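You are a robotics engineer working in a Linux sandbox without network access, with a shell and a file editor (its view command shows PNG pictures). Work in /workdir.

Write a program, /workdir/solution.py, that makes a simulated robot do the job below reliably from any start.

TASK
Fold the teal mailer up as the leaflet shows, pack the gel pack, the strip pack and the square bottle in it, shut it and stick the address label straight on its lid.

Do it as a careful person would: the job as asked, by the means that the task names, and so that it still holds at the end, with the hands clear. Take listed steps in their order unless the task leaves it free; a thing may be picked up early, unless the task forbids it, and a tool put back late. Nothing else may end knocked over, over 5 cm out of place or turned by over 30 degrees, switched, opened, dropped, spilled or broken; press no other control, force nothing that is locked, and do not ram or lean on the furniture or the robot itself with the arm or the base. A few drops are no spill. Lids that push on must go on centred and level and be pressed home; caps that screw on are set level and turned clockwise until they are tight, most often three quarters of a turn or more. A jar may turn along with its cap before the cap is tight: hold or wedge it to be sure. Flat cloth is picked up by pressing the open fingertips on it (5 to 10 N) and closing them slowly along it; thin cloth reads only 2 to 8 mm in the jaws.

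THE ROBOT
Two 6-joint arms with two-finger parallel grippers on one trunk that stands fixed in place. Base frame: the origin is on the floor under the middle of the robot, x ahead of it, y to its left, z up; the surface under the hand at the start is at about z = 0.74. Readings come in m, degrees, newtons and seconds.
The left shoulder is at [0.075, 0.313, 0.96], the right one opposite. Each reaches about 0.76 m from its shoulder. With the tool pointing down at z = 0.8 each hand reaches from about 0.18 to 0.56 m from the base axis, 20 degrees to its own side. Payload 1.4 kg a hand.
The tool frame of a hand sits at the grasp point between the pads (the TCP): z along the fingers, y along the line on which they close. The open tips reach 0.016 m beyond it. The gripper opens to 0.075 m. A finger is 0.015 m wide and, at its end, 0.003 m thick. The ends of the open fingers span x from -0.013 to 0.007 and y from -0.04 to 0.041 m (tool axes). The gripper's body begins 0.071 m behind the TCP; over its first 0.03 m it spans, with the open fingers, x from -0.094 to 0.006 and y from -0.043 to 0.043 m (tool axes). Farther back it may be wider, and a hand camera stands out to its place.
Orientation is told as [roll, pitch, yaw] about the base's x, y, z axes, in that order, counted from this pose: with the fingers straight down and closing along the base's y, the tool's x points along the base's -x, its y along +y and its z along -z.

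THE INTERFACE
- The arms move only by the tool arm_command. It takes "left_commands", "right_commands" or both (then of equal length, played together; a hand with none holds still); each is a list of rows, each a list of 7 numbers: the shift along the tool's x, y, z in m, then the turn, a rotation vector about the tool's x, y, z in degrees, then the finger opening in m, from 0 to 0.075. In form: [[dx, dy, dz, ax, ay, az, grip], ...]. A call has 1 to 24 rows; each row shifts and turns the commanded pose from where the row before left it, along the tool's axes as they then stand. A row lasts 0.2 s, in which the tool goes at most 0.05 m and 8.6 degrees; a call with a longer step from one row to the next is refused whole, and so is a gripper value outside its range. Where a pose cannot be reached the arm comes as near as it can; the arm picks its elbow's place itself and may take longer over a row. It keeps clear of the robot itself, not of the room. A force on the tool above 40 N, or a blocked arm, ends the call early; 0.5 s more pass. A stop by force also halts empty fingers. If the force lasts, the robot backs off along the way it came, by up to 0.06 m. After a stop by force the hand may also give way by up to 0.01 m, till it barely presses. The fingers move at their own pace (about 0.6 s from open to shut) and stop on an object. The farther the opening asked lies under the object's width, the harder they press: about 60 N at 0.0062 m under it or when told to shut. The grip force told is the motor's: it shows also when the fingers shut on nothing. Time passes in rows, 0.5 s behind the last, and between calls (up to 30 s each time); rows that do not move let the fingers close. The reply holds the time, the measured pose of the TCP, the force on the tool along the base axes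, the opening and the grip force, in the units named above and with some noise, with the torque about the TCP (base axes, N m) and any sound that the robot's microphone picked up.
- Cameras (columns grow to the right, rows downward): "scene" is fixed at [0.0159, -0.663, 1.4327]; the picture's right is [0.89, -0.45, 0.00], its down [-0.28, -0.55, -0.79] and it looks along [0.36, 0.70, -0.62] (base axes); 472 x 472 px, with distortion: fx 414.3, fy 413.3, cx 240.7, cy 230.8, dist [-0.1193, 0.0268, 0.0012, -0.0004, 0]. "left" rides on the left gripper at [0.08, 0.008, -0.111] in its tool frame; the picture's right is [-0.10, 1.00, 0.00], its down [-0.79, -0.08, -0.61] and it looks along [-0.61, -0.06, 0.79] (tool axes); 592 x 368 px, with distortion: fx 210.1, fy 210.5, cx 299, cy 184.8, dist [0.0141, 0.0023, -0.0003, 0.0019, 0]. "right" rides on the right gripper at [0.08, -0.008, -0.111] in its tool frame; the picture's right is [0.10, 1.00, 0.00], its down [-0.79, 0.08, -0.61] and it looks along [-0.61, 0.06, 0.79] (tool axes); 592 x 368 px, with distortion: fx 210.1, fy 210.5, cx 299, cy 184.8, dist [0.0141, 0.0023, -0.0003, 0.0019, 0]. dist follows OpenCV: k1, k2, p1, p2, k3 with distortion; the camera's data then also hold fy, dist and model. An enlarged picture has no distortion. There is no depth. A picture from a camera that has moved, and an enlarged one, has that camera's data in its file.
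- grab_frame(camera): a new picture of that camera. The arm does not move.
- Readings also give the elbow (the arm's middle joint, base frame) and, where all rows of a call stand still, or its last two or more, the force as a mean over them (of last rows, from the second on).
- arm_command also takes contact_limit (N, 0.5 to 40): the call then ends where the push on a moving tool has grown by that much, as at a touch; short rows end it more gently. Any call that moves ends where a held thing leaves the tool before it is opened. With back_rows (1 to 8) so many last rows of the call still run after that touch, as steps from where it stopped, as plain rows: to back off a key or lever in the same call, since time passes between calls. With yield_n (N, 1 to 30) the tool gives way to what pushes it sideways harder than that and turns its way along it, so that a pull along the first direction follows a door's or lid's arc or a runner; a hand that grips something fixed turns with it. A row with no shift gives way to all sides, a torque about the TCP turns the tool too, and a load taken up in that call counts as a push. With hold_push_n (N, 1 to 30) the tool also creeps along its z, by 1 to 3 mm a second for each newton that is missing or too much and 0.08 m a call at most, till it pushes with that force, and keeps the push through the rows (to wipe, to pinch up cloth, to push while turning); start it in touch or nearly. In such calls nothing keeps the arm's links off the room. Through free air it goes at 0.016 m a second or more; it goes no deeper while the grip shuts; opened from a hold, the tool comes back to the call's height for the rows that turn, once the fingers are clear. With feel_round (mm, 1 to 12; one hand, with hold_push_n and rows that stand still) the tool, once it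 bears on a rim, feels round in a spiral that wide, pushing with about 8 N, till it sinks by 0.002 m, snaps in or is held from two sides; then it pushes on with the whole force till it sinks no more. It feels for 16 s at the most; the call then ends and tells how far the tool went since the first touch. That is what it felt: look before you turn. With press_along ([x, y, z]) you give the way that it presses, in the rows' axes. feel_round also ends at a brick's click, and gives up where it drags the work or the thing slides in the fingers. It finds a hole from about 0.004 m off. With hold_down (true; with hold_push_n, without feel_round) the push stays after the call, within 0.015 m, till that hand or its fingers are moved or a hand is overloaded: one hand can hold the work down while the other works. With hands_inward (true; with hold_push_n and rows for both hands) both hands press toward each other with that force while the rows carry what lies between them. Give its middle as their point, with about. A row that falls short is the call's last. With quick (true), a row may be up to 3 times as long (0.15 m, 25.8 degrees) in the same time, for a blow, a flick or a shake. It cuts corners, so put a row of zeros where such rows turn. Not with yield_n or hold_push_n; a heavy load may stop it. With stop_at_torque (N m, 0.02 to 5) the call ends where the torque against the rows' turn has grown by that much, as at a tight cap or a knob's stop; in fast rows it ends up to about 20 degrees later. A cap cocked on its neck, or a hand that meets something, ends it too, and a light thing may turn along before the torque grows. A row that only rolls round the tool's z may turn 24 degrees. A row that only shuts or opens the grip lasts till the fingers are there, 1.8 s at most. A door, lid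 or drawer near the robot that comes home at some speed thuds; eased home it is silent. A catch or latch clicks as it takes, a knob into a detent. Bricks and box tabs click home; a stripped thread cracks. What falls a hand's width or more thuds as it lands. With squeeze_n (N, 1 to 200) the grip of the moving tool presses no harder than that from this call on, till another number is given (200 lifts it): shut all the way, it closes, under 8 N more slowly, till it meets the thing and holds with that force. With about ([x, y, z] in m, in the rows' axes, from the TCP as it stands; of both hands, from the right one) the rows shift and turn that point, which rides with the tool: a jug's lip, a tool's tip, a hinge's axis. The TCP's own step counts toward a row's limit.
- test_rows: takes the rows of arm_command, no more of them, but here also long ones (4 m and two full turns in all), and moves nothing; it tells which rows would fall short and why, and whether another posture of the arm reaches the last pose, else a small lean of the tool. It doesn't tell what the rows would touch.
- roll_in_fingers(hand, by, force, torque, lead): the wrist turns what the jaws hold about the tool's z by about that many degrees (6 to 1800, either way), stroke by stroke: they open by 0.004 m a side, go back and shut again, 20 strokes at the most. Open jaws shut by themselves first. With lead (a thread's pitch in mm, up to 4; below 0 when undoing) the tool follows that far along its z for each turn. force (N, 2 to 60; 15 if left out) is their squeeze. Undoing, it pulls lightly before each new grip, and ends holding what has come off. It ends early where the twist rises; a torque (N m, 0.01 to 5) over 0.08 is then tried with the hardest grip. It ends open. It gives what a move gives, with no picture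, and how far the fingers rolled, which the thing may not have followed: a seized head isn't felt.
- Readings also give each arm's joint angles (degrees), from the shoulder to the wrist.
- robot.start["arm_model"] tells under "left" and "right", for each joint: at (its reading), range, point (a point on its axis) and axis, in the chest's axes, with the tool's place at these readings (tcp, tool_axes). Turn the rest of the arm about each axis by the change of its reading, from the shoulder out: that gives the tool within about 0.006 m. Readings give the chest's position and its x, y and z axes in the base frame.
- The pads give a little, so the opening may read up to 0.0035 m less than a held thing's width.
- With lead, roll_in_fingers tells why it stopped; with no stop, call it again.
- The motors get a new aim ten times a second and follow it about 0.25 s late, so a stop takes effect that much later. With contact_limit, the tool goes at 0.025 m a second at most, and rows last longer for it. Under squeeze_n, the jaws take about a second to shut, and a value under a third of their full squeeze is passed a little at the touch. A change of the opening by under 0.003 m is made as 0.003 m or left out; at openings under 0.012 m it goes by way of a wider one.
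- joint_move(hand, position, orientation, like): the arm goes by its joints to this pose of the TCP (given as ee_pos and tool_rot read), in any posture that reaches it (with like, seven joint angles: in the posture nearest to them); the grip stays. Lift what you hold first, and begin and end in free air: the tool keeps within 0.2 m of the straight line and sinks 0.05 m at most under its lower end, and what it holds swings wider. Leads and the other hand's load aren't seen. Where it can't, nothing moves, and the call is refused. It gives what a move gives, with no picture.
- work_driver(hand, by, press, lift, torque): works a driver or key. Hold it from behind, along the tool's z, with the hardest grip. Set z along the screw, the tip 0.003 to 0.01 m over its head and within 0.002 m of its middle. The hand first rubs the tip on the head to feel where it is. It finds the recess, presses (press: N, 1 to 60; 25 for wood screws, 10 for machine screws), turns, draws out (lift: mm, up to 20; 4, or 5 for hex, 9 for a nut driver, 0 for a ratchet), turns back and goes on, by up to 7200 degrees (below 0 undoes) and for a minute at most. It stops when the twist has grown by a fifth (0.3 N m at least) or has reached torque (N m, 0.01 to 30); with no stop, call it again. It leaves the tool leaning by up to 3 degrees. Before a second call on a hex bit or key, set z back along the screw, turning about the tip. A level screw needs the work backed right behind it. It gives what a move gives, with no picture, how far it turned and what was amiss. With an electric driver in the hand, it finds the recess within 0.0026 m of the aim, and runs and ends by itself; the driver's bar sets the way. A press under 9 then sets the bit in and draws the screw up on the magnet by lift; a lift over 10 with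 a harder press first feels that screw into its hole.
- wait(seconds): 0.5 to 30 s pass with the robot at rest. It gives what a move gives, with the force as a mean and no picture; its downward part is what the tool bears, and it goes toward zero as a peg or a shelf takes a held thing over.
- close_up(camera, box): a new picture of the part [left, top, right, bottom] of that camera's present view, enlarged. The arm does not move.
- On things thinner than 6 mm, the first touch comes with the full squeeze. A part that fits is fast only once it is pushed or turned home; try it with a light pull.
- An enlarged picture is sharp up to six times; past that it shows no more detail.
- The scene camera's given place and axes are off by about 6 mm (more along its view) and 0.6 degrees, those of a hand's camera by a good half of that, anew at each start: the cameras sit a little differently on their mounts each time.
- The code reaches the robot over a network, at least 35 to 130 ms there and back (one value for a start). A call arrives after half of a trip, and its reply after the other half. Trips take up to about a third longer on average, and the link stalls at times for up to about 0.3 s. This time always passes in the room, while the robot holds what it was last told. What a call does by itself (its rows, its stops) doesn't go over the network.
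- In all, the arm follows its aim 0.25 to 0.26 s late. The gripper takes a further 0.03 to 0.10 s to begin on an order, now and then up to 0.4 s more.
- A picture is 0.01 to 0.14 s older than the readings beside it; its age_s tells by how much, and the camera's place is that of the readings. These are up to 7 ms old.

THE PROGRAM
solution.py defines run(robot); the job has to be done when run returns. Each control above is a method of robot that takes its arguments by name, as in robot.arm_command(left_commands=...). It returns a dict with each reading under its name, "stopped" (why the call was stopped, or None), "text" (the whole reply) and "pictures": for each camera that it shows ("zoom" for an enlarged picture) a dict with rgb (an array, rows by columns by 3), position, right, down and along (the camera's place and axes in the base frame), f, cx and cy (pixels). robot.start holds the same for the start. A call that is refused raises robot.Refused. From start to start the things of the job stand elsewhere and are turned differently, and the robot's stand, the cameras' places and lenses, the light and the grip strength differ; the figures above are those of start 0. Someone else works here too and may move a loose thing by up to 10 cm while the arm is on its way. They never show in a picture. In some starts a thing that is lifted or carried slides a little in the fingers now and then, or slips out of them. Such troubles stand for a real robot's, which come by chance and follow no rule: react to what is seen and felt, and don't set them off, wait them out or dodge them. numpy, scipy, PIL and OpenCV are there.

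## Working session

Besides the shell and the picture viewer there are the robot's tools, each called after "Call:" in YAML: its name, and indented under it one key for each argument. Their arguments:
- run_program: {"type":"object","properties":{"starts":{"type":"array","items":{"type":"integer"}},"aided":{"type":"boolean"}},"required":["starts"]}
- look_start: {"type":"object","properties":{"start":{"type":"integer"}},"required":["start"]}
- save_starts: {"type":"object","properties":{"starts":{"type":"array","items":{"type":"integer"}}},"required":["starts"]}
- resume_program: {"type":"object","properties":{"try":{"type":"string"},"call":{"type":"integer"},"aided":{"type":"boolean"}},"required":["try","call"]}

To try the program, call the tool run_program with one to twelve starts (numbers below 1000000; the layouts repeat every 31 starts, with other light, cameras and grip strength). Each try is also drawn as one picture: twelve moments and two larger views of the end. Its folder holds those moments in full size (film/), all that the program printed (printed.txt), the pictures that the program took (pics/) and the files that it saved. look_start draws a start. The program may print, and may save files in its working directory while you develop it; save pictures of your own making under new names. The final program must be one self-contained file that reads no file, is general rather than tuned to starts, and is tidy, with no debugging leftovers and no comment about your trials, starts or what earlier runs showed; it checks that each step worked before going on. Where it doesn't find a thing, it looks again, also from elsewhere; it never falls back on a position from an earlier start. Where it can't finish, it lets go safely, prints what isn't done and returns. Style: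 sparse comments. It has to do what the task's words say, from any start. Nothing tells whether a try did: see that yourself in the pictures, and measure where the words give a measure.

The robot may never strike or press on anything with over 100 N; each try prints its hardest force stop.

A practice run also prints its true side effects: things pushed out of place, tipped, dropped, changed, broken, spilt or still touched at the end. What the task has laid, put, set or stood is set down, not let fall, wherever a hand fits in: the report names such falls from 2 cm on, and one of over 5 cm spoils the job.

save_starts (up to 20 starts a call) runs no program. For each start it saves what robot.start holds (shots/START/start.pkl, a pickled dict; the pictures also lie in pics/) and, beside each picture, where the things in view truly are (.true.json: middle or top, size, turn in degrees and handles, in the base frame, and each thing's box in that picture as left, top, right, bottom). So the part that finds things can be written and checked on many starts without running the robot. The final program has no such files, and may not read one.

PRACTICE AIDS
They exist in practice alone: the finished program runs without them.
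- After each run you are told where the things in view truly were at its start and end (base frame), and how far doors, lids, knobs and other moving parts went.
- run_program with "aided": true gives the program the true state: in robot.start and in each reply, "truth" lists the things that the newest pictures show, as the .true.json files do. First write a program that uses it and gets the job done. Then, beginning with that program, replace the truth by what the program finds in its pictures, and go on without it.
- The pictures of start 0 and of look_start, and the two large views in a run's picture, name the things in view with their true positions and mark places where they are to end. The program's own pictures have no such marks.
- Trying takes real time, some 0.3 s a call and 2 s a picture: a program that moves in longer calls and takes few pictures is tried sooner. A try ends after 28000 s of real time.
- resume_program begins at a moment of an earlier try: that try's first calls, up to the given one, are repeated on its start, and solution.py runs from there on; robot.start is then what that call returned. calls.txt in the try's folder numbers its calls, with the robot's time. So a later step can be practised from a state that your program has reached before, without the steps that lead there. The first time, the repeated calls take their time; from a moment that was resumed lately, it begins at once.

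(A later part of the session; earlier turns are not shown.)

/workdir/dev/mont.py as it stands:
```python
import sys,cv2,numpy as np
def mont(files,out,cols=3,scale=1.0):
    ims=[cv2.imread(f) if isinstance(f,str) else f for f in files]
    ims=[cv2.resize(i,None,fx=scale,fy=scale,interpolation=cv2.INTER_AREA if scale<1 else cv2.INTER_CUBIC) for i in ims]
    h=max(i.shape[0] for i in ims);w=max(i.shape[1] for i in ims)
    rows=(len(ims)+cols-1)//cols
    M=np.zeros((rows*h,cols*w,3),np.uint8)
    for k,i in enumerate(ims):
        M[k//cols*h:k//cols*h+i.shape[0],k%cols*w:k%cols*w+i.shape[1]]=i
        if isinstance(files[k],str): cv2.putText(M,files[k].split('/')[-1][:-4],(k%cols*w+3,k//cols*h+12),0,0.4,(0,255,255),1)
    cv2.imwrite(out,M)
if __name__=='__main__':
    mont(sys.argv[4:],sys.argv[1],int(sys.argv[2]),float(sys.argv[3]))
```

```bash
cd /workdir; cat src/f_fold.py
```

```text
# ---------------------------------------------------------------- folding

def family(name):
    """A panel and all that hangs on it."""
    return [name] + [n for child in CREASES if PANELS[child][0] == name for n in family(child)]


def side_parts(s):
    return family(('outer', s)) + [('front ear', s), ('back ear', s)]


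class Pinch:
    """Where the fingertips hold a panel: this far along its crease and from it, slanting toward the crease's end."""

    def __init__(self, name, flip, along, radius, slant):
        _, at, out, _ = PANELS[name]
        side = abs(np.cross(out, Z))
        z = -out * cos(slant) - side * sin(slant)
        self.name, self.flip, self.along, self.radius, self.slant = name, flip, along, radius, slant
        double = name[0] == 'outer'
        self.local = pose(at + side * along + out * radius + double * 3.3 * Z, np.c_[np.cross(flip * Z, z), flip * Z, z])
        self.touch = side_parts(name[1]) if double else family(name)

    def aim(self, place, folds, grip=0, press=0, back=0):
        T = backed(place @ frames(folds)[self.name] @ self.local, back)
        return Aim(T, grip, -Z * press, {**folds, 'place': place}, () if grip else self.touch)

    def seen(self, sight, T):
        """The pinch that a hand at T really has."""
        parent, at, out, _ = PANELS[self.name]
        side = abs(np.cross(out, Z))
        T = inv(sight.place @ frames(sight.folds)[parent]) @ T
        p = T[:3, 3] - at
        return Pinch(self.name, self.flip, p @ side, np.hypot(p @ out, p[2]), -np.degrees(np.arcsin(T[:3, 2] @ side)))


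def tipped(place, angle):
    """The mailer tipped up about its front crease."""
    return place @ about(vec(0, -54, 0), X * angle)


class Folder(Mover):
    EAR_STANCES = {-1: (28, 0, 160, 0, 150), 1: (38, 0, 180, 0, 145)}
    # The inner fingertip's x and z, the hand's roll and opening, and the folds of the outer wall and the rest.
    ROLL = np.array([(234, 12, 38, 0, 0, 0), (194, 11, 42, 0, 11, 12), (188, 30, 42, 0, 20, 16), (164, 50, 36, 0, 35, 25),
                     (130, 70, 32, 42, 58, 25), (98, 81, 29, 68, 88, 20), (73, 78, 26, 66, 90, 60),
                     (52, 68, 20, 62, 90, 85), (54, 48, 12, 55, 90, 110), (62, 30, 4, 44, 90, 135),
                     (70, 19, 0, 35, 90, 150), (87, 38, 0, 16, 90, 178)], float)
    ROLL_AGAIN = np.vstack([ROLL[:4], [(130, 84, 38, 75, 50, 115), (95, 84, 38, 75, 60, 115), (66, 82, 38, 62, 80, 115),
                                       (57, 76, 34, 53, 90, 115), (57, 50, 16, 46, 90, 120)], ROLL[9:]])
    grip, misfit = None, np.eye(4)

    def arm_at(self, s):
        return self.right if s > 0 else self.left

    def covering(self, shots):
        """The place, roughly, at which the mailer best covers the teal in the pictures."""
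        place, folds = self.sight.place, self.sight.folds
        offset = climb(lambda d: sum(shot.overlap(place @ flat(*d * (6, 6, 3), 0), folds) for shot in shots), 3, (4, 2, 1))
        return place @ flat(*offset * (6, 6, 3), 0)

    def look(self, *arms, moved=0):
        """Fits the mailer to new pictures; searches for it where it doesn't lie as expected."""
        sight, best = self.sight, (-1,)
        if moved:
            sight.expect_place(sight.place, moved)
        before = sight.x.copy(), sight.P.copy()
        for _ in range(3):
            shots = [sight.zoom('scene', np.vstack(list(self.card({}).values())), 8 + moved / 2)]
            shots += [sight.shoot(arm.name) for arm in arms]
            share = sight.fit(shots, [r for r in (30, 24, 18) if r < 2 * moved] + [14, 10, 6, 4, 3])
            best = max(best, (share, sight.x.copy(), sight.P.copy()), key=lambda fit: fit[0])
            place = self.covering(shots)
            change = inv(sight.place) @ place
            log('look', share, change[:2, 3], err(self))
            if np.linalg.norm([*change[:2, 3], 2 * bearing(change[:, 0])]) < (17.9 if share > 0.4 else 5):
                break
            sight.keep(*before)
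            sight.expect_place(place, 12)
            moved = max(moved, 12)
        sight.keep(*best[1:])
        return best[0]

    def let_go(self, arm, width=36, back=45):
        self.go(arm, Aim(arm.goal, arm.grip), Aim(arm.goal, width), rest=2)
        self.go(arm, in_reach(arm, backed(arm.goal, back)))

    def follow(self, arm, aim_at, stops, effort, most):
        """Goes through the stops against a crease, each time with as much more effort as the last step lacked.

        The aims' pushes are those for each newton of effort along the way.
        """
        for stop in stops:
            aim = aim_at(stop)
            ahead = unit((aim.T - aim_at(stop - 1).T)[:3, 3])
            aim.push *= effort
            self.go(arm, aim, speed=90)
            lag = (arm.goal - arm.at)[:3, 3] @ ahead
            effort = float(np.clip(effort + 0.9 * arm.stiffness(ahead) * lag, 0.5, most))
            if stop == stops[-1]: log('follow', stop, lag, effort, state(self, arm))
        return effort

    def steer(self, arm, aim_at, stops, effort, most, sure=True):
        """Goes through the stops against a crease, with as much push as it takes to get to each.

        The aims' pushes give the way in which the effort is expected.
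        """
        aside = np.zeros(3)
        for stop in stops:
            for attempt in range(7):
                aim = aim_at(stop)
                ahead = unit(aim.push)
                aim.push = ahead * effort + aside
                self.go(arm, aim, speed=70)
                lag = (aim_at(stop).T - arm.at)[:3, 3]
                more, behind = 0.8 * arm.push_for(lag), lag @ ahead
                effort = float(np.clip(effort + more @ ahead + 0.3 * attempt * (behind > 3), 0, most))
                aside += more - ahead * (more @ ahead)
                aside *= min(1, most / 2 / (np.linalg.norm(aside) + 1e-9))
                if behind < 3.5 and np.linalg.norm(lag - behind * ahead) < 4:
                    break
            log('steer', stop, attempt, self.sight.place[:3, :3].T @ lag, effort, self.sight.place[:3, :3].T @ aside)
            if behind > 7 and sure:
                raise Failure('a crease does not give')
            aside /= 2
        return effort

    def pry_pose(self, flip, x, pitch, roll, shift=0, rise=0):
        """Open fingers, one tip at the front wall's edge and one on the floor; a roll below 0 lifts the second."""
        R = turn(X * -roll) @ turn(Y * pitch) @ turn(Z * 90 * (1 - flip)) @ DOWN
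        across = turn(X * -roll) @ Y * 37.5
        edge = vec(x, shift - 111.3, rise)
        return self.sight.place @ pose(edge + (across if roll < -2.3 else vec(0, 75, 3) - across), R)

    def pry_front(self, clear=245):
        """Catches the front wall's edge with one fingertip and levers it up about the other, which holds the floor down."""
        def prying(side, flip, half, x, pitch, roll):
            return [{self.arm_at(side): Aim(self.pry_pose(flip, half * x, pitch, *where), 75, -Z * press, touch=family('front'))}
                    for where, press in (((-8, -10, 35), 0), ((0,), 20), ((roll,), 20))]

        side, flip, half, x, pitch, most = self.plan(prying, (45, 0, 28), (22, 22, 8), SIGNS[3])
        arm = self.arm_at(side)

        def at(*where):
            return self.pry_pose(flip, half * x, pitch, *where)

        def pressing(roll, grip, drive=6, press=25, share=1.0):
            T = about(apply(level, Y * flip * 37.5), self.way(-X) * (roll + 2.3)) @ level
            return Aim(T, grip, self.way((0, drive, -press)), twist=np.cross(T[:3, 1] * flip * 39, -Z * press * share))

        def gone():
            return (arm.at - at(-8))[:3, 3] @ self.way(Y)

        self.travel(arm, Aim(at(-8, -10, 35), 75), rest=1)
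        self.look(arm, moved=6)
        self.go(arm, at(-8, -10, 10), Aim(at(-8, -10), 75, -Z * 2), Aim(at(-8, 7), 75, self.way((0, 1, -2))), speed=30, rest=1)
        for height in (1, 2.2):
            # A tip that sticks on the table, or catches on its edge, is eased back and brought up to the card in the air.
            if gone() < -2:
                log('stalled', gone(), (arm.at - at(-8))[2, 3])
                self.go(arm, Aim(at(-8, gone() - 2), 75, -Z * 2), at(-8, -14, 8), at(-8, -12, height), at(-8, 8, height),
                        speed=30, rest=1)
                log('level', gone(), (arm.at - at(-8))[2, 3])
        cramped = clear - apply(self.sight.place, Y * -111)[0]
        if cramped > 15:
            self.go(arm, Aim(at(-8, cramped + 10), 75, self.way((0, 1, -2))), at(-8, cramped, 40), speed=40)
            self.sight.expect_place(self.sight.place @ pose(Y * (cramped + 8)), 1)
            return self.look(arm, moved=16)
        shift = gone()
        log('edge met', 0, 0, shift)
        self.go(arm, Aim(at(-2.3, shift), 75, self.way((0, 1.5, -16))), speed=30, rest=2)
        level, reached = arm.at, 0
        self.go(arm, pressing(-2.3, 75, share=0.9), rest=1)
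        self.go(arm, pressing(-2.3, 0, share=0.9), rest=3, squeeze_n=11)
        for roll, press in ((3, 25), (8, 24), (14, 22), (20, 22), (most, 22)):
            if self.go(arm, pressing(roll, 0, press=press), spin=20, again=0)['stopped'] or arm.width < 50:
                break
            reached = roll
        log('pry', reached, arm.width)
        self.go(arm, Aim(pressing(reached, 0).T, 75, -Z * 12), rest=3, squeeze_n=200)
        self.go(arm, pressing(reached, 0).T, at(0, -5, 45))
        front = self.sight.folds['front']
        self.sight.expect('front', max(front, 0.5 * (front + 1.2 * reached - 8)), 5)
        self.sight.expect_place(self.sight.place @ pose(Y * max(0, shift)), 1)
        self.look(arm, moved=8)

    def front_aims(self, flip, along, slant):
        """Steep open fingers come down before the raised front wall, move on till its edge touches them, and shut."""
        place, front = self.sight.place, self.sight.folds['front']
        steep = max(front, min(front + 35, 65))
        depth = min(27, (57.3 * sin(front) - 5 * cos(steep) - 6 * abs(sin(slant))) / sin(steep))
        pinch = Pinch('front', flip, along, 57.3 - depth, slant)
        shut = shifted(pinch.aim(place, {'front': steep}).T,
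                       57.3 * self.way((0, cos(steep) - cos(front), sin(front) - sin(steep))))
        wide = shifted(shut, 17 * self.way((0, sin(steep), cos(steep))))
        before = shifted(wide, self.way(-Y) * 12)
        return pinch, steep, [Aim(T, grip, touch=family('front')) for T, grip in (
            (backed(before, 45), 38), (before, 38), (shifted(wide, self.way(Y) * 3), 38), (shut, 0))]

    def take_front(self, arm, *stance):
        pinch, steep, aims = self.front_aims(*stance)
        self.travel(arm, aims[0])
        self.go(arm, *aims[1:], speed=50, rest=3)
        self.go(arm, pinch.aim(self.sight.place, {'front': steep}, press=6), speed=50, rest=2)
        log('front taken', steep, pinch.radius, arm.width)
        if not 1 < arm.width < 4.5:
            self.let_go(arm)
            return None
        return pinch, steep

    def carrying(self, pinch, there, angles, press, count):
        """Aims that slide the mailer to a place while the front wall's fold goes from one angle to another."""
        return [pinch.aim(blend(self.sight.place, there, t), {'front': np.interp(t, (0, 1), angles)}, press=press)
                for t in np.linspace(0, 1, count)]

    def cranking(self, flip, along, slant, *there):
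        pinch = Pinch('front', flip, along, 33, slant)
        aims = [pinch.aim(flat(*there), {'front': front}, press=press) for front, press in ((60, 0), (100, 8), (156, 16))]
        aims[-1].T = shifted(aims[-1].T, Z * 12)
        return [{self.left: aim} for aim in aims]

    def bring_front(self, goal):
        """Takes the front wall with either hand, bends it up and slides the mailer toward this place."""
        def bringing(side, flip, half, along, slant, *there):
            pinch, steep, aims = self.front_aims(flip, half * along, slant)
            aims = aims[:3:2] + self.carrying(pinch, flat(*there), (steep, 90), 7, 4) + [pinch.aim(flat(*there), {'front': 62})]
            return [{self.arm_at(side): aim} for aim in aims]

        side, flip, half, along, slant, *there = self.plan(bringing, (42, 0, *goal), (20, 25, 60, 120, 70), SIGNS[3], 4)
        arm, there = self.arm_at(side), flat(*there)
        taken = self.take_front(arm, flip, half * along, slant)
        if taken:
            pinch, steep = taken
            self.go(arm, *self.carrying(pinch, there, (steep, 90), 7, 9), speed=100, rest=1)
            self.go(arm, *[pinch.aim(there, {'front': a}, press=4) for a in (75, 62)])
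            self.let_go(arm)
            self.sight.expect_place(there, 6)
            self.sight.expect('front', 50, 8)
        self.park(arm)
        self.look(self.left, self.right, moved=14)

    def crank_front(self):
        """Folds the front wall so far over that it springs back to upright."""
        arm = self.left

        def cranking(flip, along, slant, *there):
            taking = [{arm: aim} for aim in self.front_aims(flip, along, slant)[2][:3:2]]
            return taking + self.cranking(flip, along, slant, *there)

        start = self.sight.place
        flip, along, slant, *there = self.plan(cranking, (-38, -8, *start[:2, 3], bearing(start[:, 0])), (18, 15, 50, 60, 25),
                                               SIGNS[1], 4)
        taken, there = self.take_front(arm, flip, along, slant), flat(*there)
        if taken:
            pinch, steep = taken
            self.go(arm, *self.carrying(pinch, there, (steep, 70), 3, 4), rest=1)
            self.sight.expect_place(there, 6)
            over = [pinch.aim(there, {'front': a}, press=8 + max(0, a - 110) / 5) for a in np.linspace(80, 156, 9)]
            self.go(arm, *over, rest=1)
            snap(self, 'over', arm=arm)
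            self.robot.wait(seconds=30)
            self.go(arm, *[pinch.aim(there, {'front': a}, press=(a - 80) / 6) for a in range(145, 84, -10)])
            self.let_go(arm)
            self.sight.expect('front', 85, 8)
            for s in (1, -1):
                self.sight.expect(('front ear', s), -28, 8)
        self.park(arm)
        self.look(self.left, self.right, moved=8)

    def fold_front(self):
        goal = self.plan(self.cranking, (-38, -8, max(self.edge + 80, 400), -40, -45), (18, 15, 80, 100, 35), SIGNS[1])[3:]
        for attempt in itertools.count():
            place, front = self.sight.place, self.sight.folds['front']
            if front > 75:
                return
            if attempt > 30:
                raise Failure('the front wall does not stay up')
            try:
                if front < np.interp(attempt, (6, 18), (18, 12)):
                    self.pry_front()
                elif front < 38 or np.linalg.norm(place[:2, 3] - goal[:2]) > 50 or abs(wrap(bearing(place[:, 0]) - goal[2])) > 20:
                    self.bring_front(goal)
                else:
                    self.crank_front()
< truncated lines 285-353 >
...ht.expect('lid', 10, 7)
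        self.look(right, moved=12)
        place, self.grip = self.sight.place, self.grip.seen(self.sight, left.at)
        log('pinch', self.grip.along, self.grip.radius, self.grip.slant)
        effort = self.follow(left, folding, (76, 88, 95), effort, 9)
        self.follow(left, lambda angle: folding(angle, True), (95,), effort, 6)
        snap(self, 'held', ('scene',), arm=left)
        self.sight.expect('back', 92, 5)
        self.go(right, Aim(right.goal, 0), backed(right.goal, 70))
        self.park(right)
        most = max(angle for angle in range(110, 142, 2) if angle == 110 or left.room(folding(angle).T) > 2)
        self.follow(left, lambda angle: folding(angle, True), [*np.linspace(107, most, 4), most], effort, 7)
        snap(self, 'over', ('scene',), arm=left)
        self.robot.wait(seconds=20)
        self.go(left, *[self.grip.aim(place, {'back': angle}, press=8) for angle in range(most - 10, 94, -10)],
                self.grip.aim(place, {'back': 90}, press=8), rest=1)
        self.sight.expect('back', 85, 7)
        self.sight.expect('lid', 4, 7)
        self.look(right, moved=12)
        self.grip = self.grip.seen(self.sight, left.at)
        log('pinch', self.grip.along, self.grip.radius, self.grip.slant)

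    def fold_back(self):
        for _ in range(3):
            self.lift_to_lid()
            if self.grip:
                break
            self.park(self.left)
            self.park(self.right)
            self.look(self.left, self.right, moved=14)
        else:
            raise Failure('the lid cannot be taken')
        for back in (40, 80, 80):
            self.crank_back(back)
            if self.sight.folds['back'] > 80 and self.sight.folds['lid'] < 11:
                return
        if self.sight.folds['back'] < 70:
            raise Failure('the back wall does not stay up')

    def holding(self, place, press=12, lift=0, back=90):
        """The hand that holds the lid or a finished side wall presses the mailer on the table."""
        folds = {'back': back, 'lid': 0} if self.grip.name == 'lid' else {self.grip.name: 90}
        aim = self.grip.aim(shifted(place @ self.misfit, Z * lift), folds)
        aim.push, aim.holds_on = -press * place[:3, :3] @ (0, cos(back), sin(back)), True
        return aim

    def ear_aim(self, place, s, t, angle, lean, yaw, toward, last_yaw, last_toward):
        wall, share = 'back' if t > 0 else 'front', np.clip(angle / 160, 0, 1)
        spoke, ahead = (vec(cos(a), -t * sin(a), 0) for a in (angle, angle + 90))
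        leaning = about(vec(0, t * 54, HALF), X * t * (self.sight.folds[wall] - 90))
        p = vec(95, t * 54, 22) + (36 + max(0, -angle) / 4) * spoke - 7 * ahead
        p[1] = apply(leaning, p)[1]
        T = place @ sided(s, hand(p, yaw + share * (last_yaw - yaw), lean, toward + share * (last_toward - toward)))
        name = wall + ' ear', s
        return Aim(T, 0, place[:3, :3] @ (ahead * (s, 1, 1)), {name: max(-28, angle)}, (name, wall) if angle > -40 else ())

    def ear_scenes(self, place, s, t, *stance):
        aims = [self.ear_aim(place, s, t, angle, *stance) for angle in (-52, 30, 100, 155)]
        return [{self.arm_at(s): aim} for aim in [Aim(backed(aims[0].T, 45), 0, folds=aims[0].folds)] + aims]

    def fold_ear(self, s, t, leaning):
        """Sweeps an ear inward with the shut fingers; they jam if the mailer gives way, and then begin again."""
        arm, name = self.arm_at(s), ('back ear' if t > 0 else 'front ear', s)

        def sweeping(*stance):
            return self.ear_scenes(self.sight.place, s, t, *stance)

        def aim_at(angle):
            return self.ear_aim(self.sight.place, s, t, angle, *stance)

        for _ in range(4):
            stance = self.plan(sweeping, self.EAR_STANCES[t], (14, 40, 40, 40, 40))
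            above, behind = (scene[arm] for scene in sweeping(*stance)[:2])
            self.travel(arm, above, Aim(behind.T, 0))
            self.follow(arm, aim_at, (-10, 25, 60, 95, 125, 150, 150), 1, 5)
            jammed = arm.lag > 14
            self.robot.wait(seconds=5)
            back = [aim_at(angle).T for angle in (125, 95, 65, 30)[:3 + jammed]]
            self.go(arm, *back, backed(back[-1], 50))
            self.sight.expect(name, *(50, 20) if jammed else (85, 10))
            keep_shots(self, 'ear', [self.sight.shoot(arm.name)]); log('ear', s, t, ang(name))
            if not jammed:
                return
            self.steady(self.arm_at(-s), leaning, 3)
        raise Failure('an ear does not fold in')

    def right_front(self, s):
        """Pushes the front wall upright, so that its ear lies low enough for the side wall to close over it."""
        arm, place = self.arm_at(s), self.sight.place

        def pushing(x, yaw, lean, toward):
            return [{arm: Aim(place @ sided(s, hand((x, y, z), yaw, lean, toward)), 0, self.way((0, push, 0)), touch=touch)}
                    for y, z, push, touch in ((-80, 85, 0, ()), (-80, 38, 0, ()), (-57, 38, 2, ('front', ('front ear', s))))]

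        above, before, pushed = (scene[arm] for scene in self.plan_scenes(pushing, (70, 0, 15, 130), (20, 40, 15, 50)))
        self.travel(arm, above, before)
        self.go(arm, pushed, speed=60, rest=3)
        self.go(arm, before, above)
        self.sight.expect('front', 90, 4)

    def side_aim(self, place, s, stage, y, pitch, table=ROLL):
        x, z, roll, grip, outer, rest = (np.interp(stage, 10 * np.arange(len(table)), column) for column in table.T)
        R = turn(Y * roll) @ turn(X * pitch * min(1, stage / 40)) @ turn(Z * 90) @ DOWN
        T = place @ sided(s, pose(vec(x, y, z) + turn(Y * roll) @ X * grip / 2, R))
        push = vec(-s, 0, 0) if stage < 65 else vec(-s / 2, 0, -1) if stage < 75 else -Z
        return Aim(T, grip, place[:3, :3] @ push, {('outer', s): outer, ('top', s): rest / 2, ('inner', s): rest / 2},
                   side_parts(s))

    def side_scenes(self, place, s, *stance):
        return [{self.arm_at(s): self.side_aim(place, s, stage, *stance)} for stage in (0, 40, 70, 110)]

    def raise_strip(self, s, stance):
        """One hand lifts the mailer and sets its side strip down on the other's fingers, which raise it."""
        arm, holder, by_lid = self.arm_at(s), self.arm_at(-s), self.grip.name == 'lid'

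        def aim_at(stage):
            return self.side_aim(self.sight.place, s, stage, *stance)

        for lift in (55, 70, 85):
            place = self.sight.place
            self.travel(arm, Aim(shifted(aim_at(0).T, Z * 30), 0), aim_at(0).T)
            self.go(holder, self.holding(place @ about(X * -98 * s, Y * -6 * s * by_lid), 0, lift + 15 * by_lid), rest=1)
            self.go(arm, aim_at(10).T, speed=80)
            snap(self, 'lifted', (arm.name,), arm=arm)
            self.go(holder, self.holding(place, 0), self.holding(place))
            for name, angle in aim_at(10).folds.items():
                self.sight.expect(name, angle, 4)
            self.steady(holder)
            snap(self, 'under', (arm.name,), arm=arm)
            effort = self.follow(arm, aim_at, (20, 30, 40), 1.5, 8)
            shot = self.sight.shoot(arm.name)
            lying, raised = (shot.overlap(self.sight.place, {**self.sight.folds, **aim_at(stage).folds}) for stage in (0, 40))
            log('strip', lying, raised, ang(('outer', s)))
            if raised > lying:
                return effort
            self.go(arm, aim_at(30).T, Aim(shifted(aim_at(0).T, Z * 40), 0))
            for name in aim_at(0).folds:
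                self.sight.expect(name, 0, 2)
            self.steady(holder)
        raise Failure('a side strip does not come up')

    def roll_side(self, s):
        arm, place, table = self.arm_at(s), self.sight.place, self.ROLL

        def rolling(*stance):
            return self.side_scenes(place, s, *stance)

        def aim_at(stage):
            return self.side_aim(self.sight.place, s, stage, *stance, table)

        stance = self.plan(rolling, (0, 30), (12, 15))
        effort = self.raise_strip(s, stance)
        for _ in range(3):
            effort = self.steer(arm, aim_at, (50, 60, 70), effort, 10, sure=False)
            if arm.lag < 9:
                self.follow(arm, aim_at, (80, 90, 100), min(effort, 4), 4)
            snap(self, 'rolled', (arm.name,), arm=arm)
            if arm.lag < 12 and self.latch_side(arm, s, stance[1]):
                return
            table, effort = self.ROLL_AGAIN, 2
            self.go(arm, Aim(arm.at, 50), Aim(shifted(arm.at, Z * (TABLE + 95 - arm.at[2, 3])), 50), squeeze_n=200)
            self.go(arm, Aim(shifted(aim_at(40).T, Z * 45), 75), Aim(aim_at(40).T, 75))
            for name in aim_at(40).folds:
                self.sight.expect(name, 50, 12)
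            self.steady(self.arm_at(-s))
        raise Failure('a side wall does not click home')

    def straddling(self, s, pitch, grip, roll=0, press=0, z=13):
        """The fingers astride a side wall; rolled about its top, the inner tip pushes the inner wall outward."""
        upright = pose((99.8 - min(grip, 24) / 2, 0, z), turn(X * pitch) @ turn(Z * 90) @ DOWN)
        T = self.sight.place @ sided(s, about(vec(99.8, 0, 59.5), Y * -roll) @ upright)
        return Aim(T, grip, -Z * press, {('outer', s): 90, ('top', s): 82, ('inner', s): 98}, side_parts(s))

    def latch_side(self, arm, s, pitch):
        """Eases the inner wall's tabs over the floor, so slowly that they drop into their slots, and presses them home."""
        clicks = self.body.clicks
        self.go(arm, self.straddling(s, pitch, 35, z=15))
        self.go(arm, *[self.straddling(s, pitch, grip, press=-3) for grip in (31, 27, 23, 19, 14)], rest=2)
        tab(self, arm, s, 'narrow')
        for roll, press in ((13, 3), (15, 5), (17, 3), (15, 8)):
            self.go(arm, self.straddling(s, pitch, 14, 7), spin=8)
            self.go(arm, self.straddling(s, pitch, 14, roll, press), spin=2.2, rest=2)
            tab(self, arm, s, f'roll{roll}')
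            self.go(arm, self.straddling(s, pitch, 14, roll / 2, 7), self.straddling(s, pitch, 14), spin=4)
            tab(self, arm, s, 'back')
            if self.body.clicks > clicks:
                break
        self.go(arm, Aim(arm.at, 36), rest=1)
        x = abs(apply(inv(self.sight.place), arm.at[:3, 3])[0]) - 2
        top = self.sight.place @ sided(s, pose((x, 0, 62), turn(X * pitch) @ turn(Z * 90) @ DOWN))
        self.go(arm, Aim(shifted(top, Z * 20), 36), Aim(shifted(top, Z * 20), 0), rest=3)
        self.go(arm, shifted(top, Z * 5), top, speed=25)
        for push in (5, 10, 15):
            if arm.at[2, 3] > TABLE + 50:
                self.go(arm, Aim(top, 0, -Z * push), rest=2)
        self.go(arm, top, shifted(top, Z * 20))
        tab(self, arm, s, 'pressed')
        return self.body.clicks > clicks

    def take_side(self, s):
        arm, place = self.arm_at(s), self.sight.place

        def taking(along, slant):
            pinch = Pinch(('outer', s), 1, along, 32, slant)
            return [{arm: pinch.aim(place, {('outer', s): 90}, 36, back=back)} for back in (45, 0)]

        along, slant = self.plan(taking, (-5, -25), (15, 20))
        self.travel(arm, *[scene[arm] for scene in taking(along, slant)])
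        self.grip, self.misfit = Pinch(('outer', s), 1, along, 32, slant), np.eye(4)
        self.go(arm, self.holding(place, 0), self.holding(place, 0), rest=2)
        self.go(arm, self.holding(place))
        snap(self, 'taken', (arm.name,), arm=arm)

    def carry(self, holder, place, back=90, rounds=1):
        start = self.sight.place
        change = inv(start) @ place
        if np.linalg.norm(change[:2, 3]) > 8 or abs(bearing(change[:, 0])) > 3:
            self.go(holder, *[self.holding(blend(start, place, t), 0, 6) for t in np.linspace(0, 1, 6)], rest=1)
            self.go(holder, self.holding(place, 2), self.holding(place))
            self.sight.expect_place(place, 8)
        self.steady(holder, back, rounds)

    def steady(self, holder, back=90, rounds=5):
        """Looks how the held mailer stands, and takes the kink out of back wall and lid."""
        by_lid, kink = self.grip.name == 'lid', 5
        for left in range(rounds, 0, -1):
            held = self.sight.place @ self.misfit
            self.go(holder, self.holding(self.sight.place, back=back), rest=1)
            self.sight.expect('back', back - np.clip(kink / 2, -3, 10) * by_lid, 7 if by_lid else 2)
            self.sight.expect('lid', 4, 7)
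            self.look(self.other(holder), moved=7)
            self.misfit = inv(self.sight.place) @ held
            if not by_lid:
                return
            # The lid is not always in view; the hand that holds it tells its place too.
            felt = (inv(self.sight.place) @ holder.at - self.grip.aim(np.eye(4), {'back': back, 'lid': 0}).T)[1, 3]
            kink = 0.7 * felt + 0.3 * 58 * (cos(self.sight.folds['back']) - cos(back))
            log('kink', felt, kink, ang('back'))
            self.sight.expect('back', back - kink, 3)
            if -4 < kink < 2.5 or left == 1:
                return
            self.misfit = self.misfit @ pose(-Y * np.clip(kink, -10, 15))

    def fold_side(self, s):
        arm, holder = self.arm_at(s), self.arm_at(-s)
        leaning = 80 if self.grip.name == 'lid' else 90

        def tucking(*there):
            return [{**scene, holder: self.holding(flat(*there), back=leaning)} for t in (-1, 1)
                    for scene in self.ear_scenes(flat(*there), s, t, *self.EAR_STANCES[t])[1::3]]

        def rolling(pitch, *there):
            return [{**scene, holder: self.holding(flat(*there))} for scene in self.side_scenes(flat(*there), s, 0, pitch)[::3]]

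        there = self.plan(tucking, (max(self.edge + 85, 360), -10 * s, -90 + 15 * s), (50, 140, 25))
        self.carry(holder, flat(*there), leaning, 3)
        self.fold_ear(s, -1, leaning)
        self.steady(holder, leaning, 3)
        self.fold_ear(s, 1, leaning)
        self.steady(holder, rounds=2)
        self.right_front(s)
        save(self, f'ears{s}')
        there = self.plan(rolling, (30, *there), (15, 60, 160, 25))[1:]
        if np.linalg.norm(there[:2] - self.sight.place[:2, 3]) > 25:
            self.park(arm)
        self.carry(holder, flat(*there), rounds=3)
        self.roll_side(s)
        for name in side_parts(s):
            self.sight.expect(name, 90, 1)
        self.sight.expect('front', 88, 2)

    def fold_sides(self):
        self.fold_side(1)
        self.take_side(1)
        self.let_go(self.left, 40, 85)
        self.park(self.left)
        save(self, 'right')
        self.fold_side(-1)
        self.sight.expect('front', 90, 1)
        self.park(self.left)

    def set_tray(self, place):
        """The right hand, which holds a side wall, sets the mailer in a place and leaves it."""
        self.carry(self.right, place)
        self.let_go(self.right, 30, 50)
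        self.park(self.right)
        self.look(self.left, self.right, moved=6)
```

```bash
cd /workdir; rm -f pics/m.png; d=runs/148_start1024/pics; ls $d | grep png | tail -22 | tr '\n' ' '; python3 dev/mont.py pics/m.png 4 0.75 $(ls $d/*.png | tail -16); tail -50 runs/148_start1024/calls.txt | tr '\n' ';' | cut -c1-1500
```

```text
293_left.png 305_zoom.png 306_left.png 312_zoom.png 313_left.png 320_zoom.png 321_left.png 322_zoom.png 323_left.png 327_left.png 330_zoom.png 331_left.png 339_zoom.png 340_left.png 344_left.png 347_zoom.png 348_left.png 354_zoom.png 355_left.png 359_left.png 362_zoom.png 363_left.png 281 509.6 s close_up;282 509.6 s grab_frame;283 509.9 s close_up;284 510.0 s grab_frame;285 511.4 s arm_command;286 512.4 s arm_command;287 513.4 s arm_command;288 513.5 s grab_frame;289 515.3 s arm_command;290 516.3 s arm_command;291 516.3 s close_up;292 516.4 s grab_frame;293 517.4 s joint_move;294 518.5 s arm_command;295 520.1 s arm_command;296 521.3 s arm_command;297 523.2 s arm_command;298 524.2 s arm_command;299 524.3 s close_up;300 524.4 s grab_frame;301 525.5 s arm_command;302 526.6 s arm_command;303 527.6 s arm_command;304 527.7 s grab_frame;305 529.5 s arm_command;306 530.5 s arm_command;307 530.5 s close_up;308 530.6 s grab_frame;309 532.0 s arm_command;310 533.5 s arm_command;311 534.7 s arm_command;312 536.6 s arm_command;313 537.6 s arm_command;314 537.7 s close_up;315 537.8 s grab_frame;316 539.0 s arm_command;317 540.0 s arm_command;318 541.0 s arm_command;319 541.0 s grab_frame;320 542.8 s arm_command;321 543.8 s arm_command;322 543.9 s close_up;323 543.9 s grab_frame;324 545.7 s arm_command;325 547.9 s arm_command;326 549.4 s arm_command;327 552.4 s arm_command;328 554.0 s arm_command;329 554.7 s joint_move;330 558.9 s arm_command;
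```

View /workdir/pics/m.png

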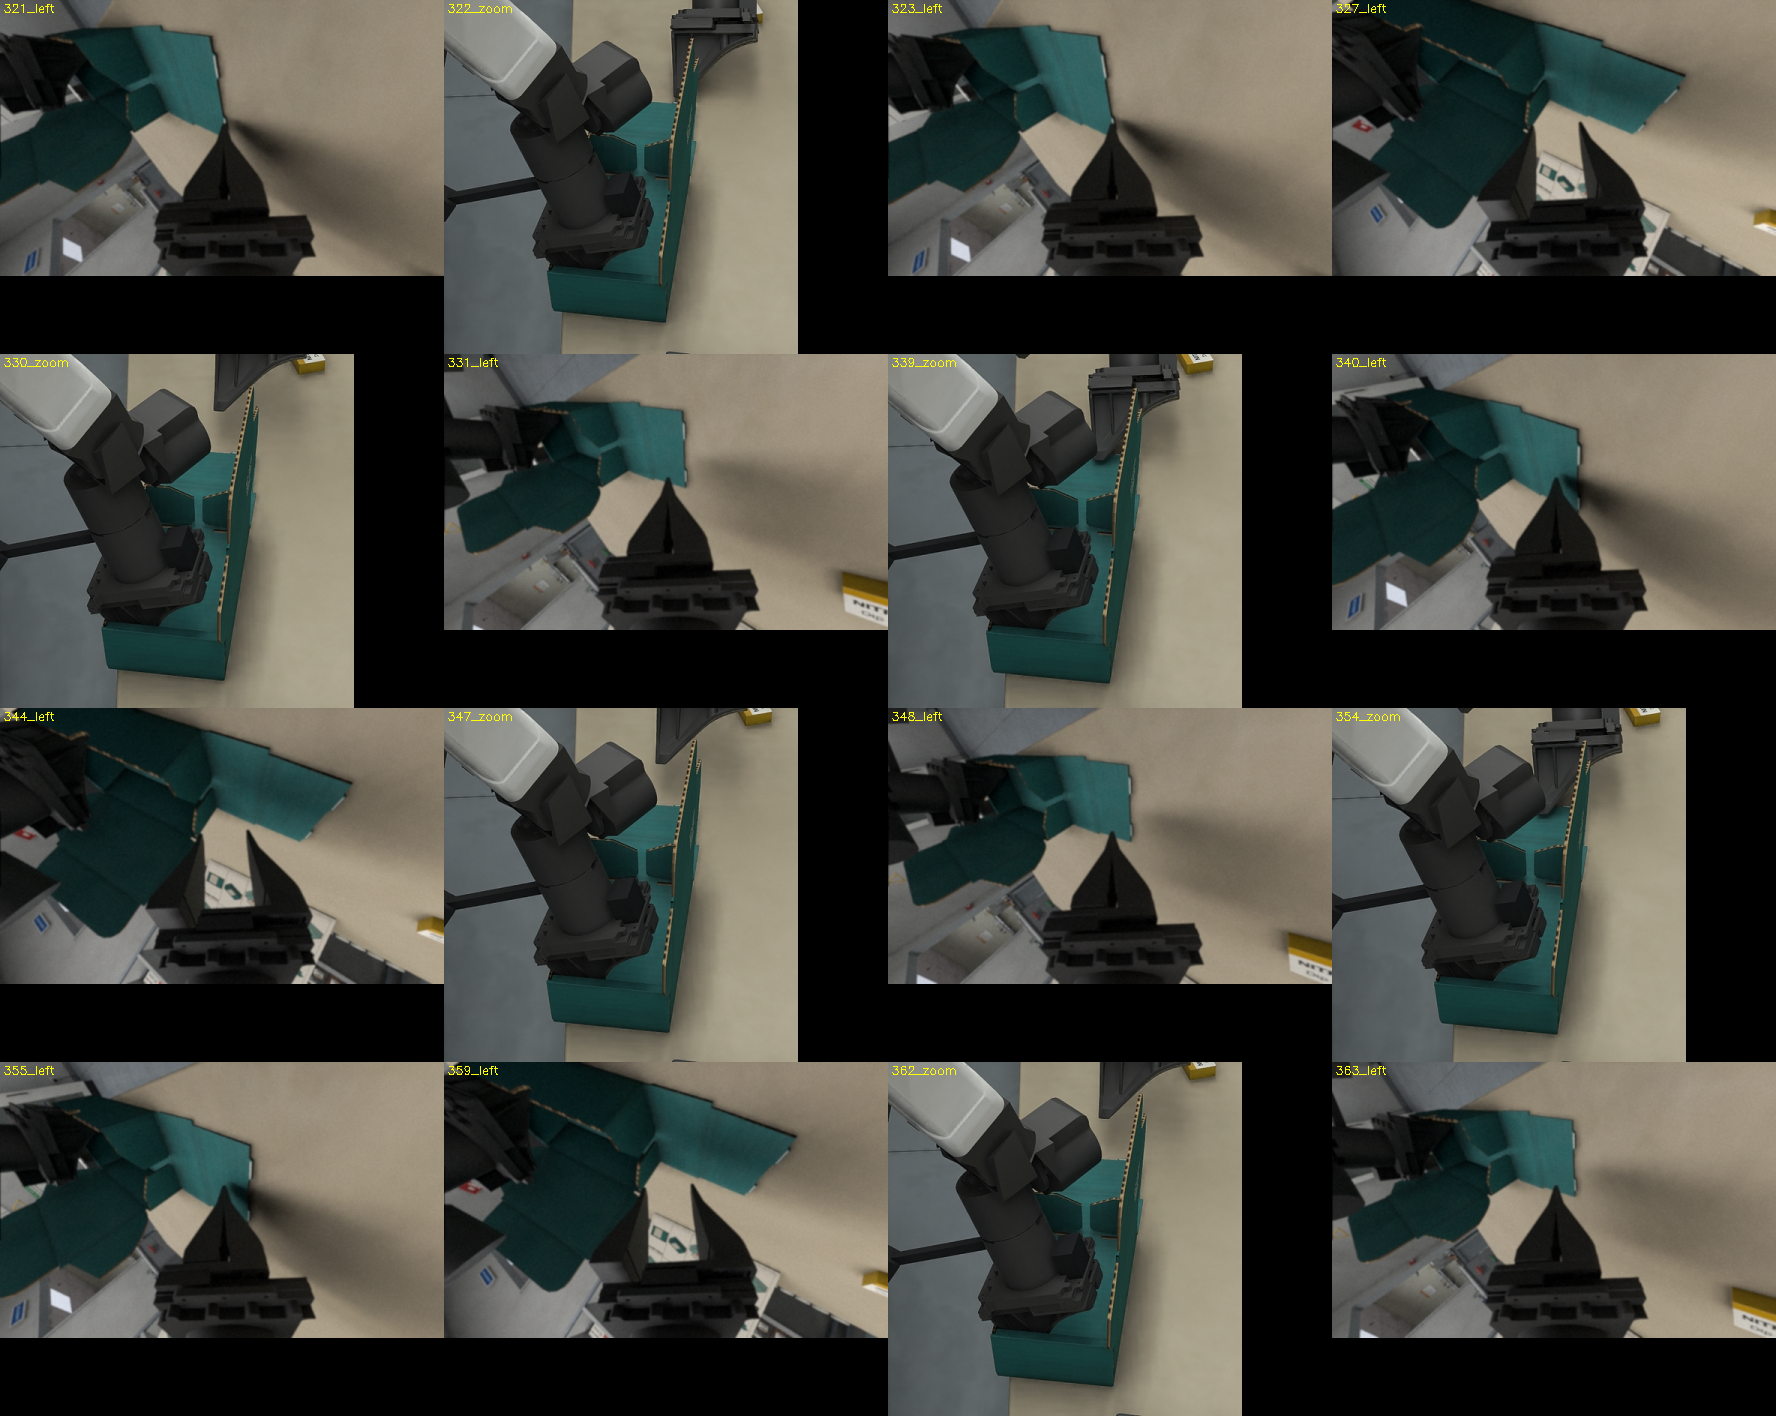

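```bash
cd /workdir; rm -f pics/m.png; d=runs/148_start1024/pics; ls $d | grep png | tail -45 | head -26 | tr '\n' ' '; python3 dev/mont.py pics/m.png 4 0.9 $(ls $d/*zoom.png | tail -19 | head -12); sed -n 225,282p runs/148_start1024/calls.txt | tr '\n' ';' | sed 's/arm_command/a/g'
```

```text
143_right.png 148_zoom.png 149_left.png 159_zoom.png 160_right.png 176_zoom.png 177_right.png 181_zoom.png 182_right.png 196_zoom.png 197_right.png 210_zoom.png 211_right.png 221_zoom.png 222_right.png 224_zoom.png 225_right.png 232_zoom.png 233_right.png 237_right.png 278_zoom.png 279_left.png 292_zoom.png 293_left.png 305_zoom.png 306_left.png 225 427.4 s a;226 428.8 s a;227 430.1 s a;228 431.5 s a;229 433.2 s a;230 434.3 s joint_move;231 435.6 s a;232 437.0 s a;233 438.4 s a;234 440.5 s a;235 441.7 s a;236 442.5 s joint_move;237 445.9 s a;238 448.9 s a;239 450.6 s a;240 451.6 s a;241 451.6 s close_up;242 451.7 s grab_frame;243 457.4 s a;244 458.3 s a;245 459.3 s a;246 460.5 s a;247 461.4 s a;248 462.4 s a;249 463.2 s a;250 463.9 s a;251 469.5 s wait;252 471.1 s a;253 472.0 s a;254 472.1 s close_up;255 472.2 s grab_frame;256 475.7 s a;257 476.7 s a;258 477.6 s a;259 478.6 s a;260 479.6 s a;261 480.5 s a;262 481.4 s a;263 482.2 s a;264 487.7 s wait;265 489.7 s a;266 490.7 s a;267 490.7 s close_up;268 490.8 s grab_frame;269 493.4 s a;270 495.0 s a;271 496.1 s a;272 497.4 s a;273 497.5 s close_up;274 497.6 s grab_frame;275 503.4 s a;276 505.0 s a;277 505.6 s a;278 506.8 s a;279 508.5 s a;280 509.5 s a;281 509.6 s close_up;282 509.6 s grab_frame;
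```

View /workdir/pics/m.png

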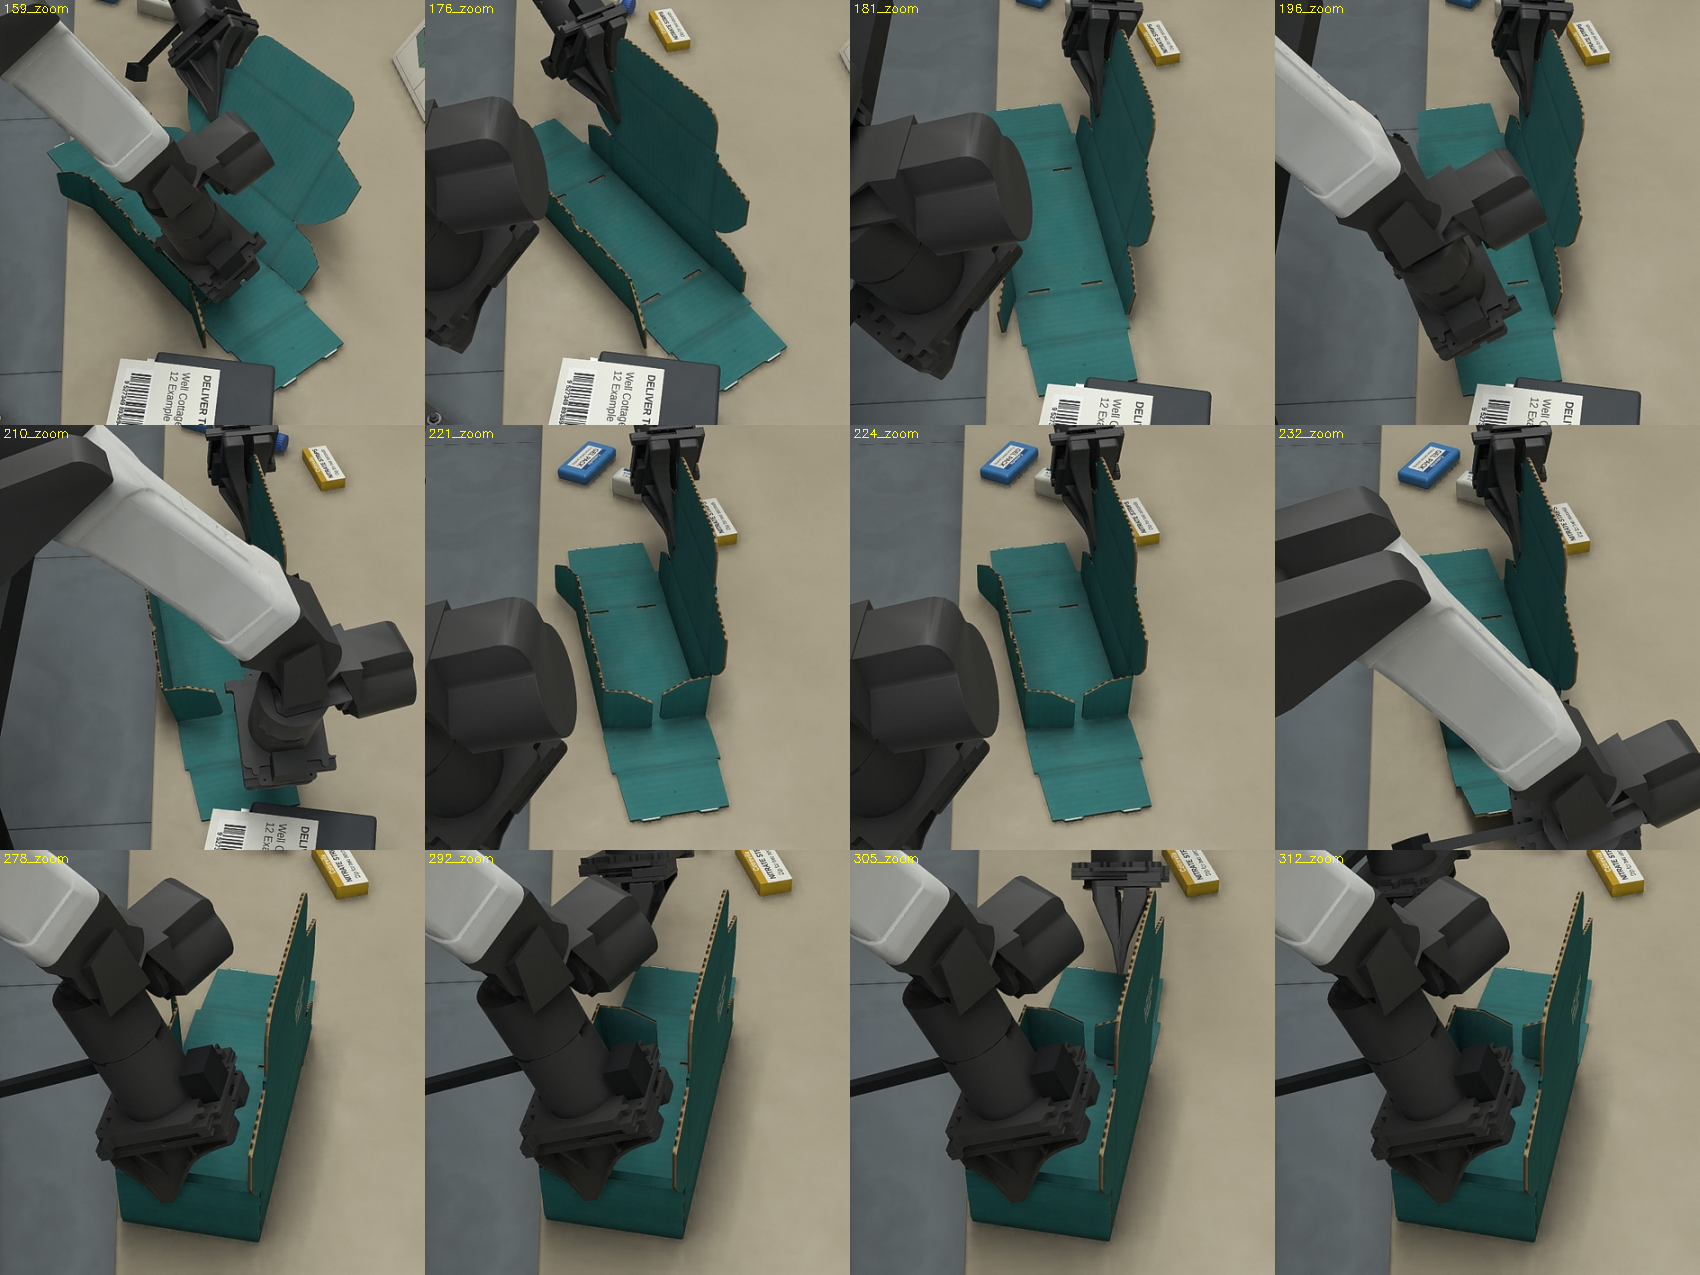

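```bash
cd /workdir; rm -f pics/m.png; d=runs/148_start1024/pics; python3 - <<'E'
import cv2,numpy as np
d='/workdir/runs/148_start1024/pics/'
ims=[cv2.imread(d+n+'.png') for n in ('312_zoom','320_zoom','322_zoom')]
ims=[cv2.resize(np.clip(i[220:472,60:360]*2.0,0,255).astype('u1'),None,fx=1.8,fy=1.8,interpolation=cv2.INTER_CUBIC) for i in ims]
im2=[cv2.imread(d+n+'.png') for n in ('313_left','321_left','331_left')]
im2=[cv2.resize(np.clip(i[0:252,0:300]*3.0,0,255).astype('u1'),None,fx=1.8,fy=1.8,interpolation=cv2.INTER_CUBIC) for i in im2]
cv2.imwrite('/workdir/pics/m.png',np.vstack([np.hstack(ims),np.hstack(im2)]))
E
sed -n 283,356p src/f_fold.py; grep -h "\] taken" runs/13[56]*/log.txt runs/144*/log.txt | sed 's/.* w //' | tr '\n' ' '; grep -h "left the tool" runs/13[56]*/log.txt runs/144*/log.txt | wc -l
```

```text
                else:
                    self.crank_front()
            except NoRoom:
                self.pry_front(min(300, apply(place, Y * -111)[0] + 20))

    def lift_to_lid(self):
        """One hand lifts the mailer by its front wall, so that the other can take the lid; then it is set down tipped."""
        left, right, start, front = self.left, self.right, self.sight.place, self.sight.folds['front']

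        def stages(flip, along, slant, lid_slant, *there):
            wall, lid, place = Pinch('front', flip, along, 30, slant), Pinch('lid', -1, -76, 28, lid_slant), flat(*there)
            raised = tipped(shifted(place, Z * 35), 22)
            return wall, lid, [
                {right: wall.aim(start, {'front': front}, 40)},
                {right: wall.aim(raised, {'front': 52}), left: lid.aim(raised, {'front': 52}, 60)},
                {right: Aim(self.rest_pose(right), 0), left: lid.aim(place, {'back': 132, 'lid': -6}, press=10)},
                {left: lid.aim(raised, {'front': 52}, 60, back=85)}]

        def lifting(*values):
            return stages(*values)[2]

        values = self.plan(lifting, (45, 10, -62, *start[:2, 3], bearing(start[:, 0])), (30, 25, 12, 50, 60, 25), SIGNS[1])
        (wall, lid, scenes), place = stages(*values), flat(*values[-3:])
        raised = shifted(place, Z * 35)
        self.travel(right, wall.aim(start, {'front': front}, 40, back=50), scenes[0][right])
        self.go(right, wall.aim(start, {'front': front}), rest=3)
        self.go(right, wall.aim(shifted(start, Z * 15), {'front': 55}), wall.aim(raised, {'front': 45}),
                wall.aim(raised, {'front': 30}), rest=4, speed=100)
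        self.sight.expect_place(place, 5)
        shots = [self.sight.zoom('scene', np.vstack(list(self.card(scenes[1][left].folds).values())), 30),
                 self.sight.shoot('left')]
        tilt = max(range(0, 46, 2), key=lambda t: sum(shot.overlap(tipped(raised, t), {'front': 30 + t}) for shot in shots))
        taking = lid.aim(tipped(raised, tilt), {}, 60)
        self.things['shown'] = np.vstack(list(self.card(taking.folds).values()))
        self.travel(left, Aim(backed(taking.T, 85), 60))
        del self.things['shown']
        for short in (0, 6, 12):
            self.go(left, Aim(backed(taking.T, short), 60), Aim(backed(taking.T, short), 0), rest=3, speed=100)
            log('lid taken', tilt, short, left.width, right.width)
            if left.width < 4.5:
                break
        if 1 < left.width < 4.5:
            self.grip = Pinch('lid', -1, lid.along - short, 32, lid.slant)
            self.body.move({right: [wall.aim(tipped(place, 16), {'front': front})],
                            left: [backed(lid.aim(tipped(place, 16), {}).T, short)]}, speed=80, rest=1)
        else:
            self.let_go(left, 60, 85)
            self.go(right, wall.aim(place, {'front': front}), speed=80, rest=1)
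        self.let_go(right)

    def crank_back(self, back):
        """The right hand pins the floor while the left, which holds the lid, raises the back wall and folds it over."""
        left, right, place = self.left, self.right, self.sight.place

        def pinning(side, x, y, yaw, lean, toward):
            pin = Aim(place @ hand((x, y, 3), side + yaw, lean, toward), 0, -Z * 15)
            return [{right: pin, left: self.grip.aim(place, {'back': angle, 'lid': 0})} for angle in (45, 97)]

        def folding(angle, steep=False):
            aim = self.grip.aim(place, {'back': angle, 'lid': np.clip((70 - angle) / 4, -8, 0)})
            slope = min(180, angle + 70) if steep else angle
            aim.push = self.way((0, -sin(slope), cos(slope))) / cos(slope - angle)
            return aim

        pin = self.plan_scenes(pinning, (40, 10, 0, 28, 90), (30, 15, 30, 8, 40), ((0,), (180,)))[0][right]
        self.travel(right, Aim(backed(pin.T, 60), 0))
        lying = self.grip.aim(place @ pose(Y * (8 if back < 45 else 0)), {'back': back, 'lid': 0})
        self.body.move({right: [Aim(shifted(pin.T, Z * 20), 0), Aim(pin.T, 0, -Z * 4), pin], left: [left.goal, lying]}, speed=80)
        effort = self.follow(left, folding, (max(back, 58),), 2, 9)
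        self.sight.expect('back', max(back, 58) - 10, 8)
        self.sight.expect('lid', 10, 7)
        self.look(right, moved=12)
        place, self.grip = self.sight.place, self.grip.seen(self.sight, left.at)
        log('pinch', self.grip.along, self.grip.radius, self.grip.slant)
8.7 8.7 8.8 8.8 8.8 9.0 8.6 8.8 8.8 8.8 8.8 9.0 8.8 8.8 8.8 9.0 8.8 8.8 8.8 8.8 8.8 8.7 8.7 8.7 8.7 8.6 8.6 8.7 8.7 9.0 8.7 8.6 8.9 8.7 8.7 8.8 8.8 9.0 9.0 9.0 8.6 8.9 8.9 8.7 8.7 8.8 8.8 8.9 8.9 8.6 8.6 8.8 8.6 8.7 8.7 8.6 8.6 8.7 8.9 126
```

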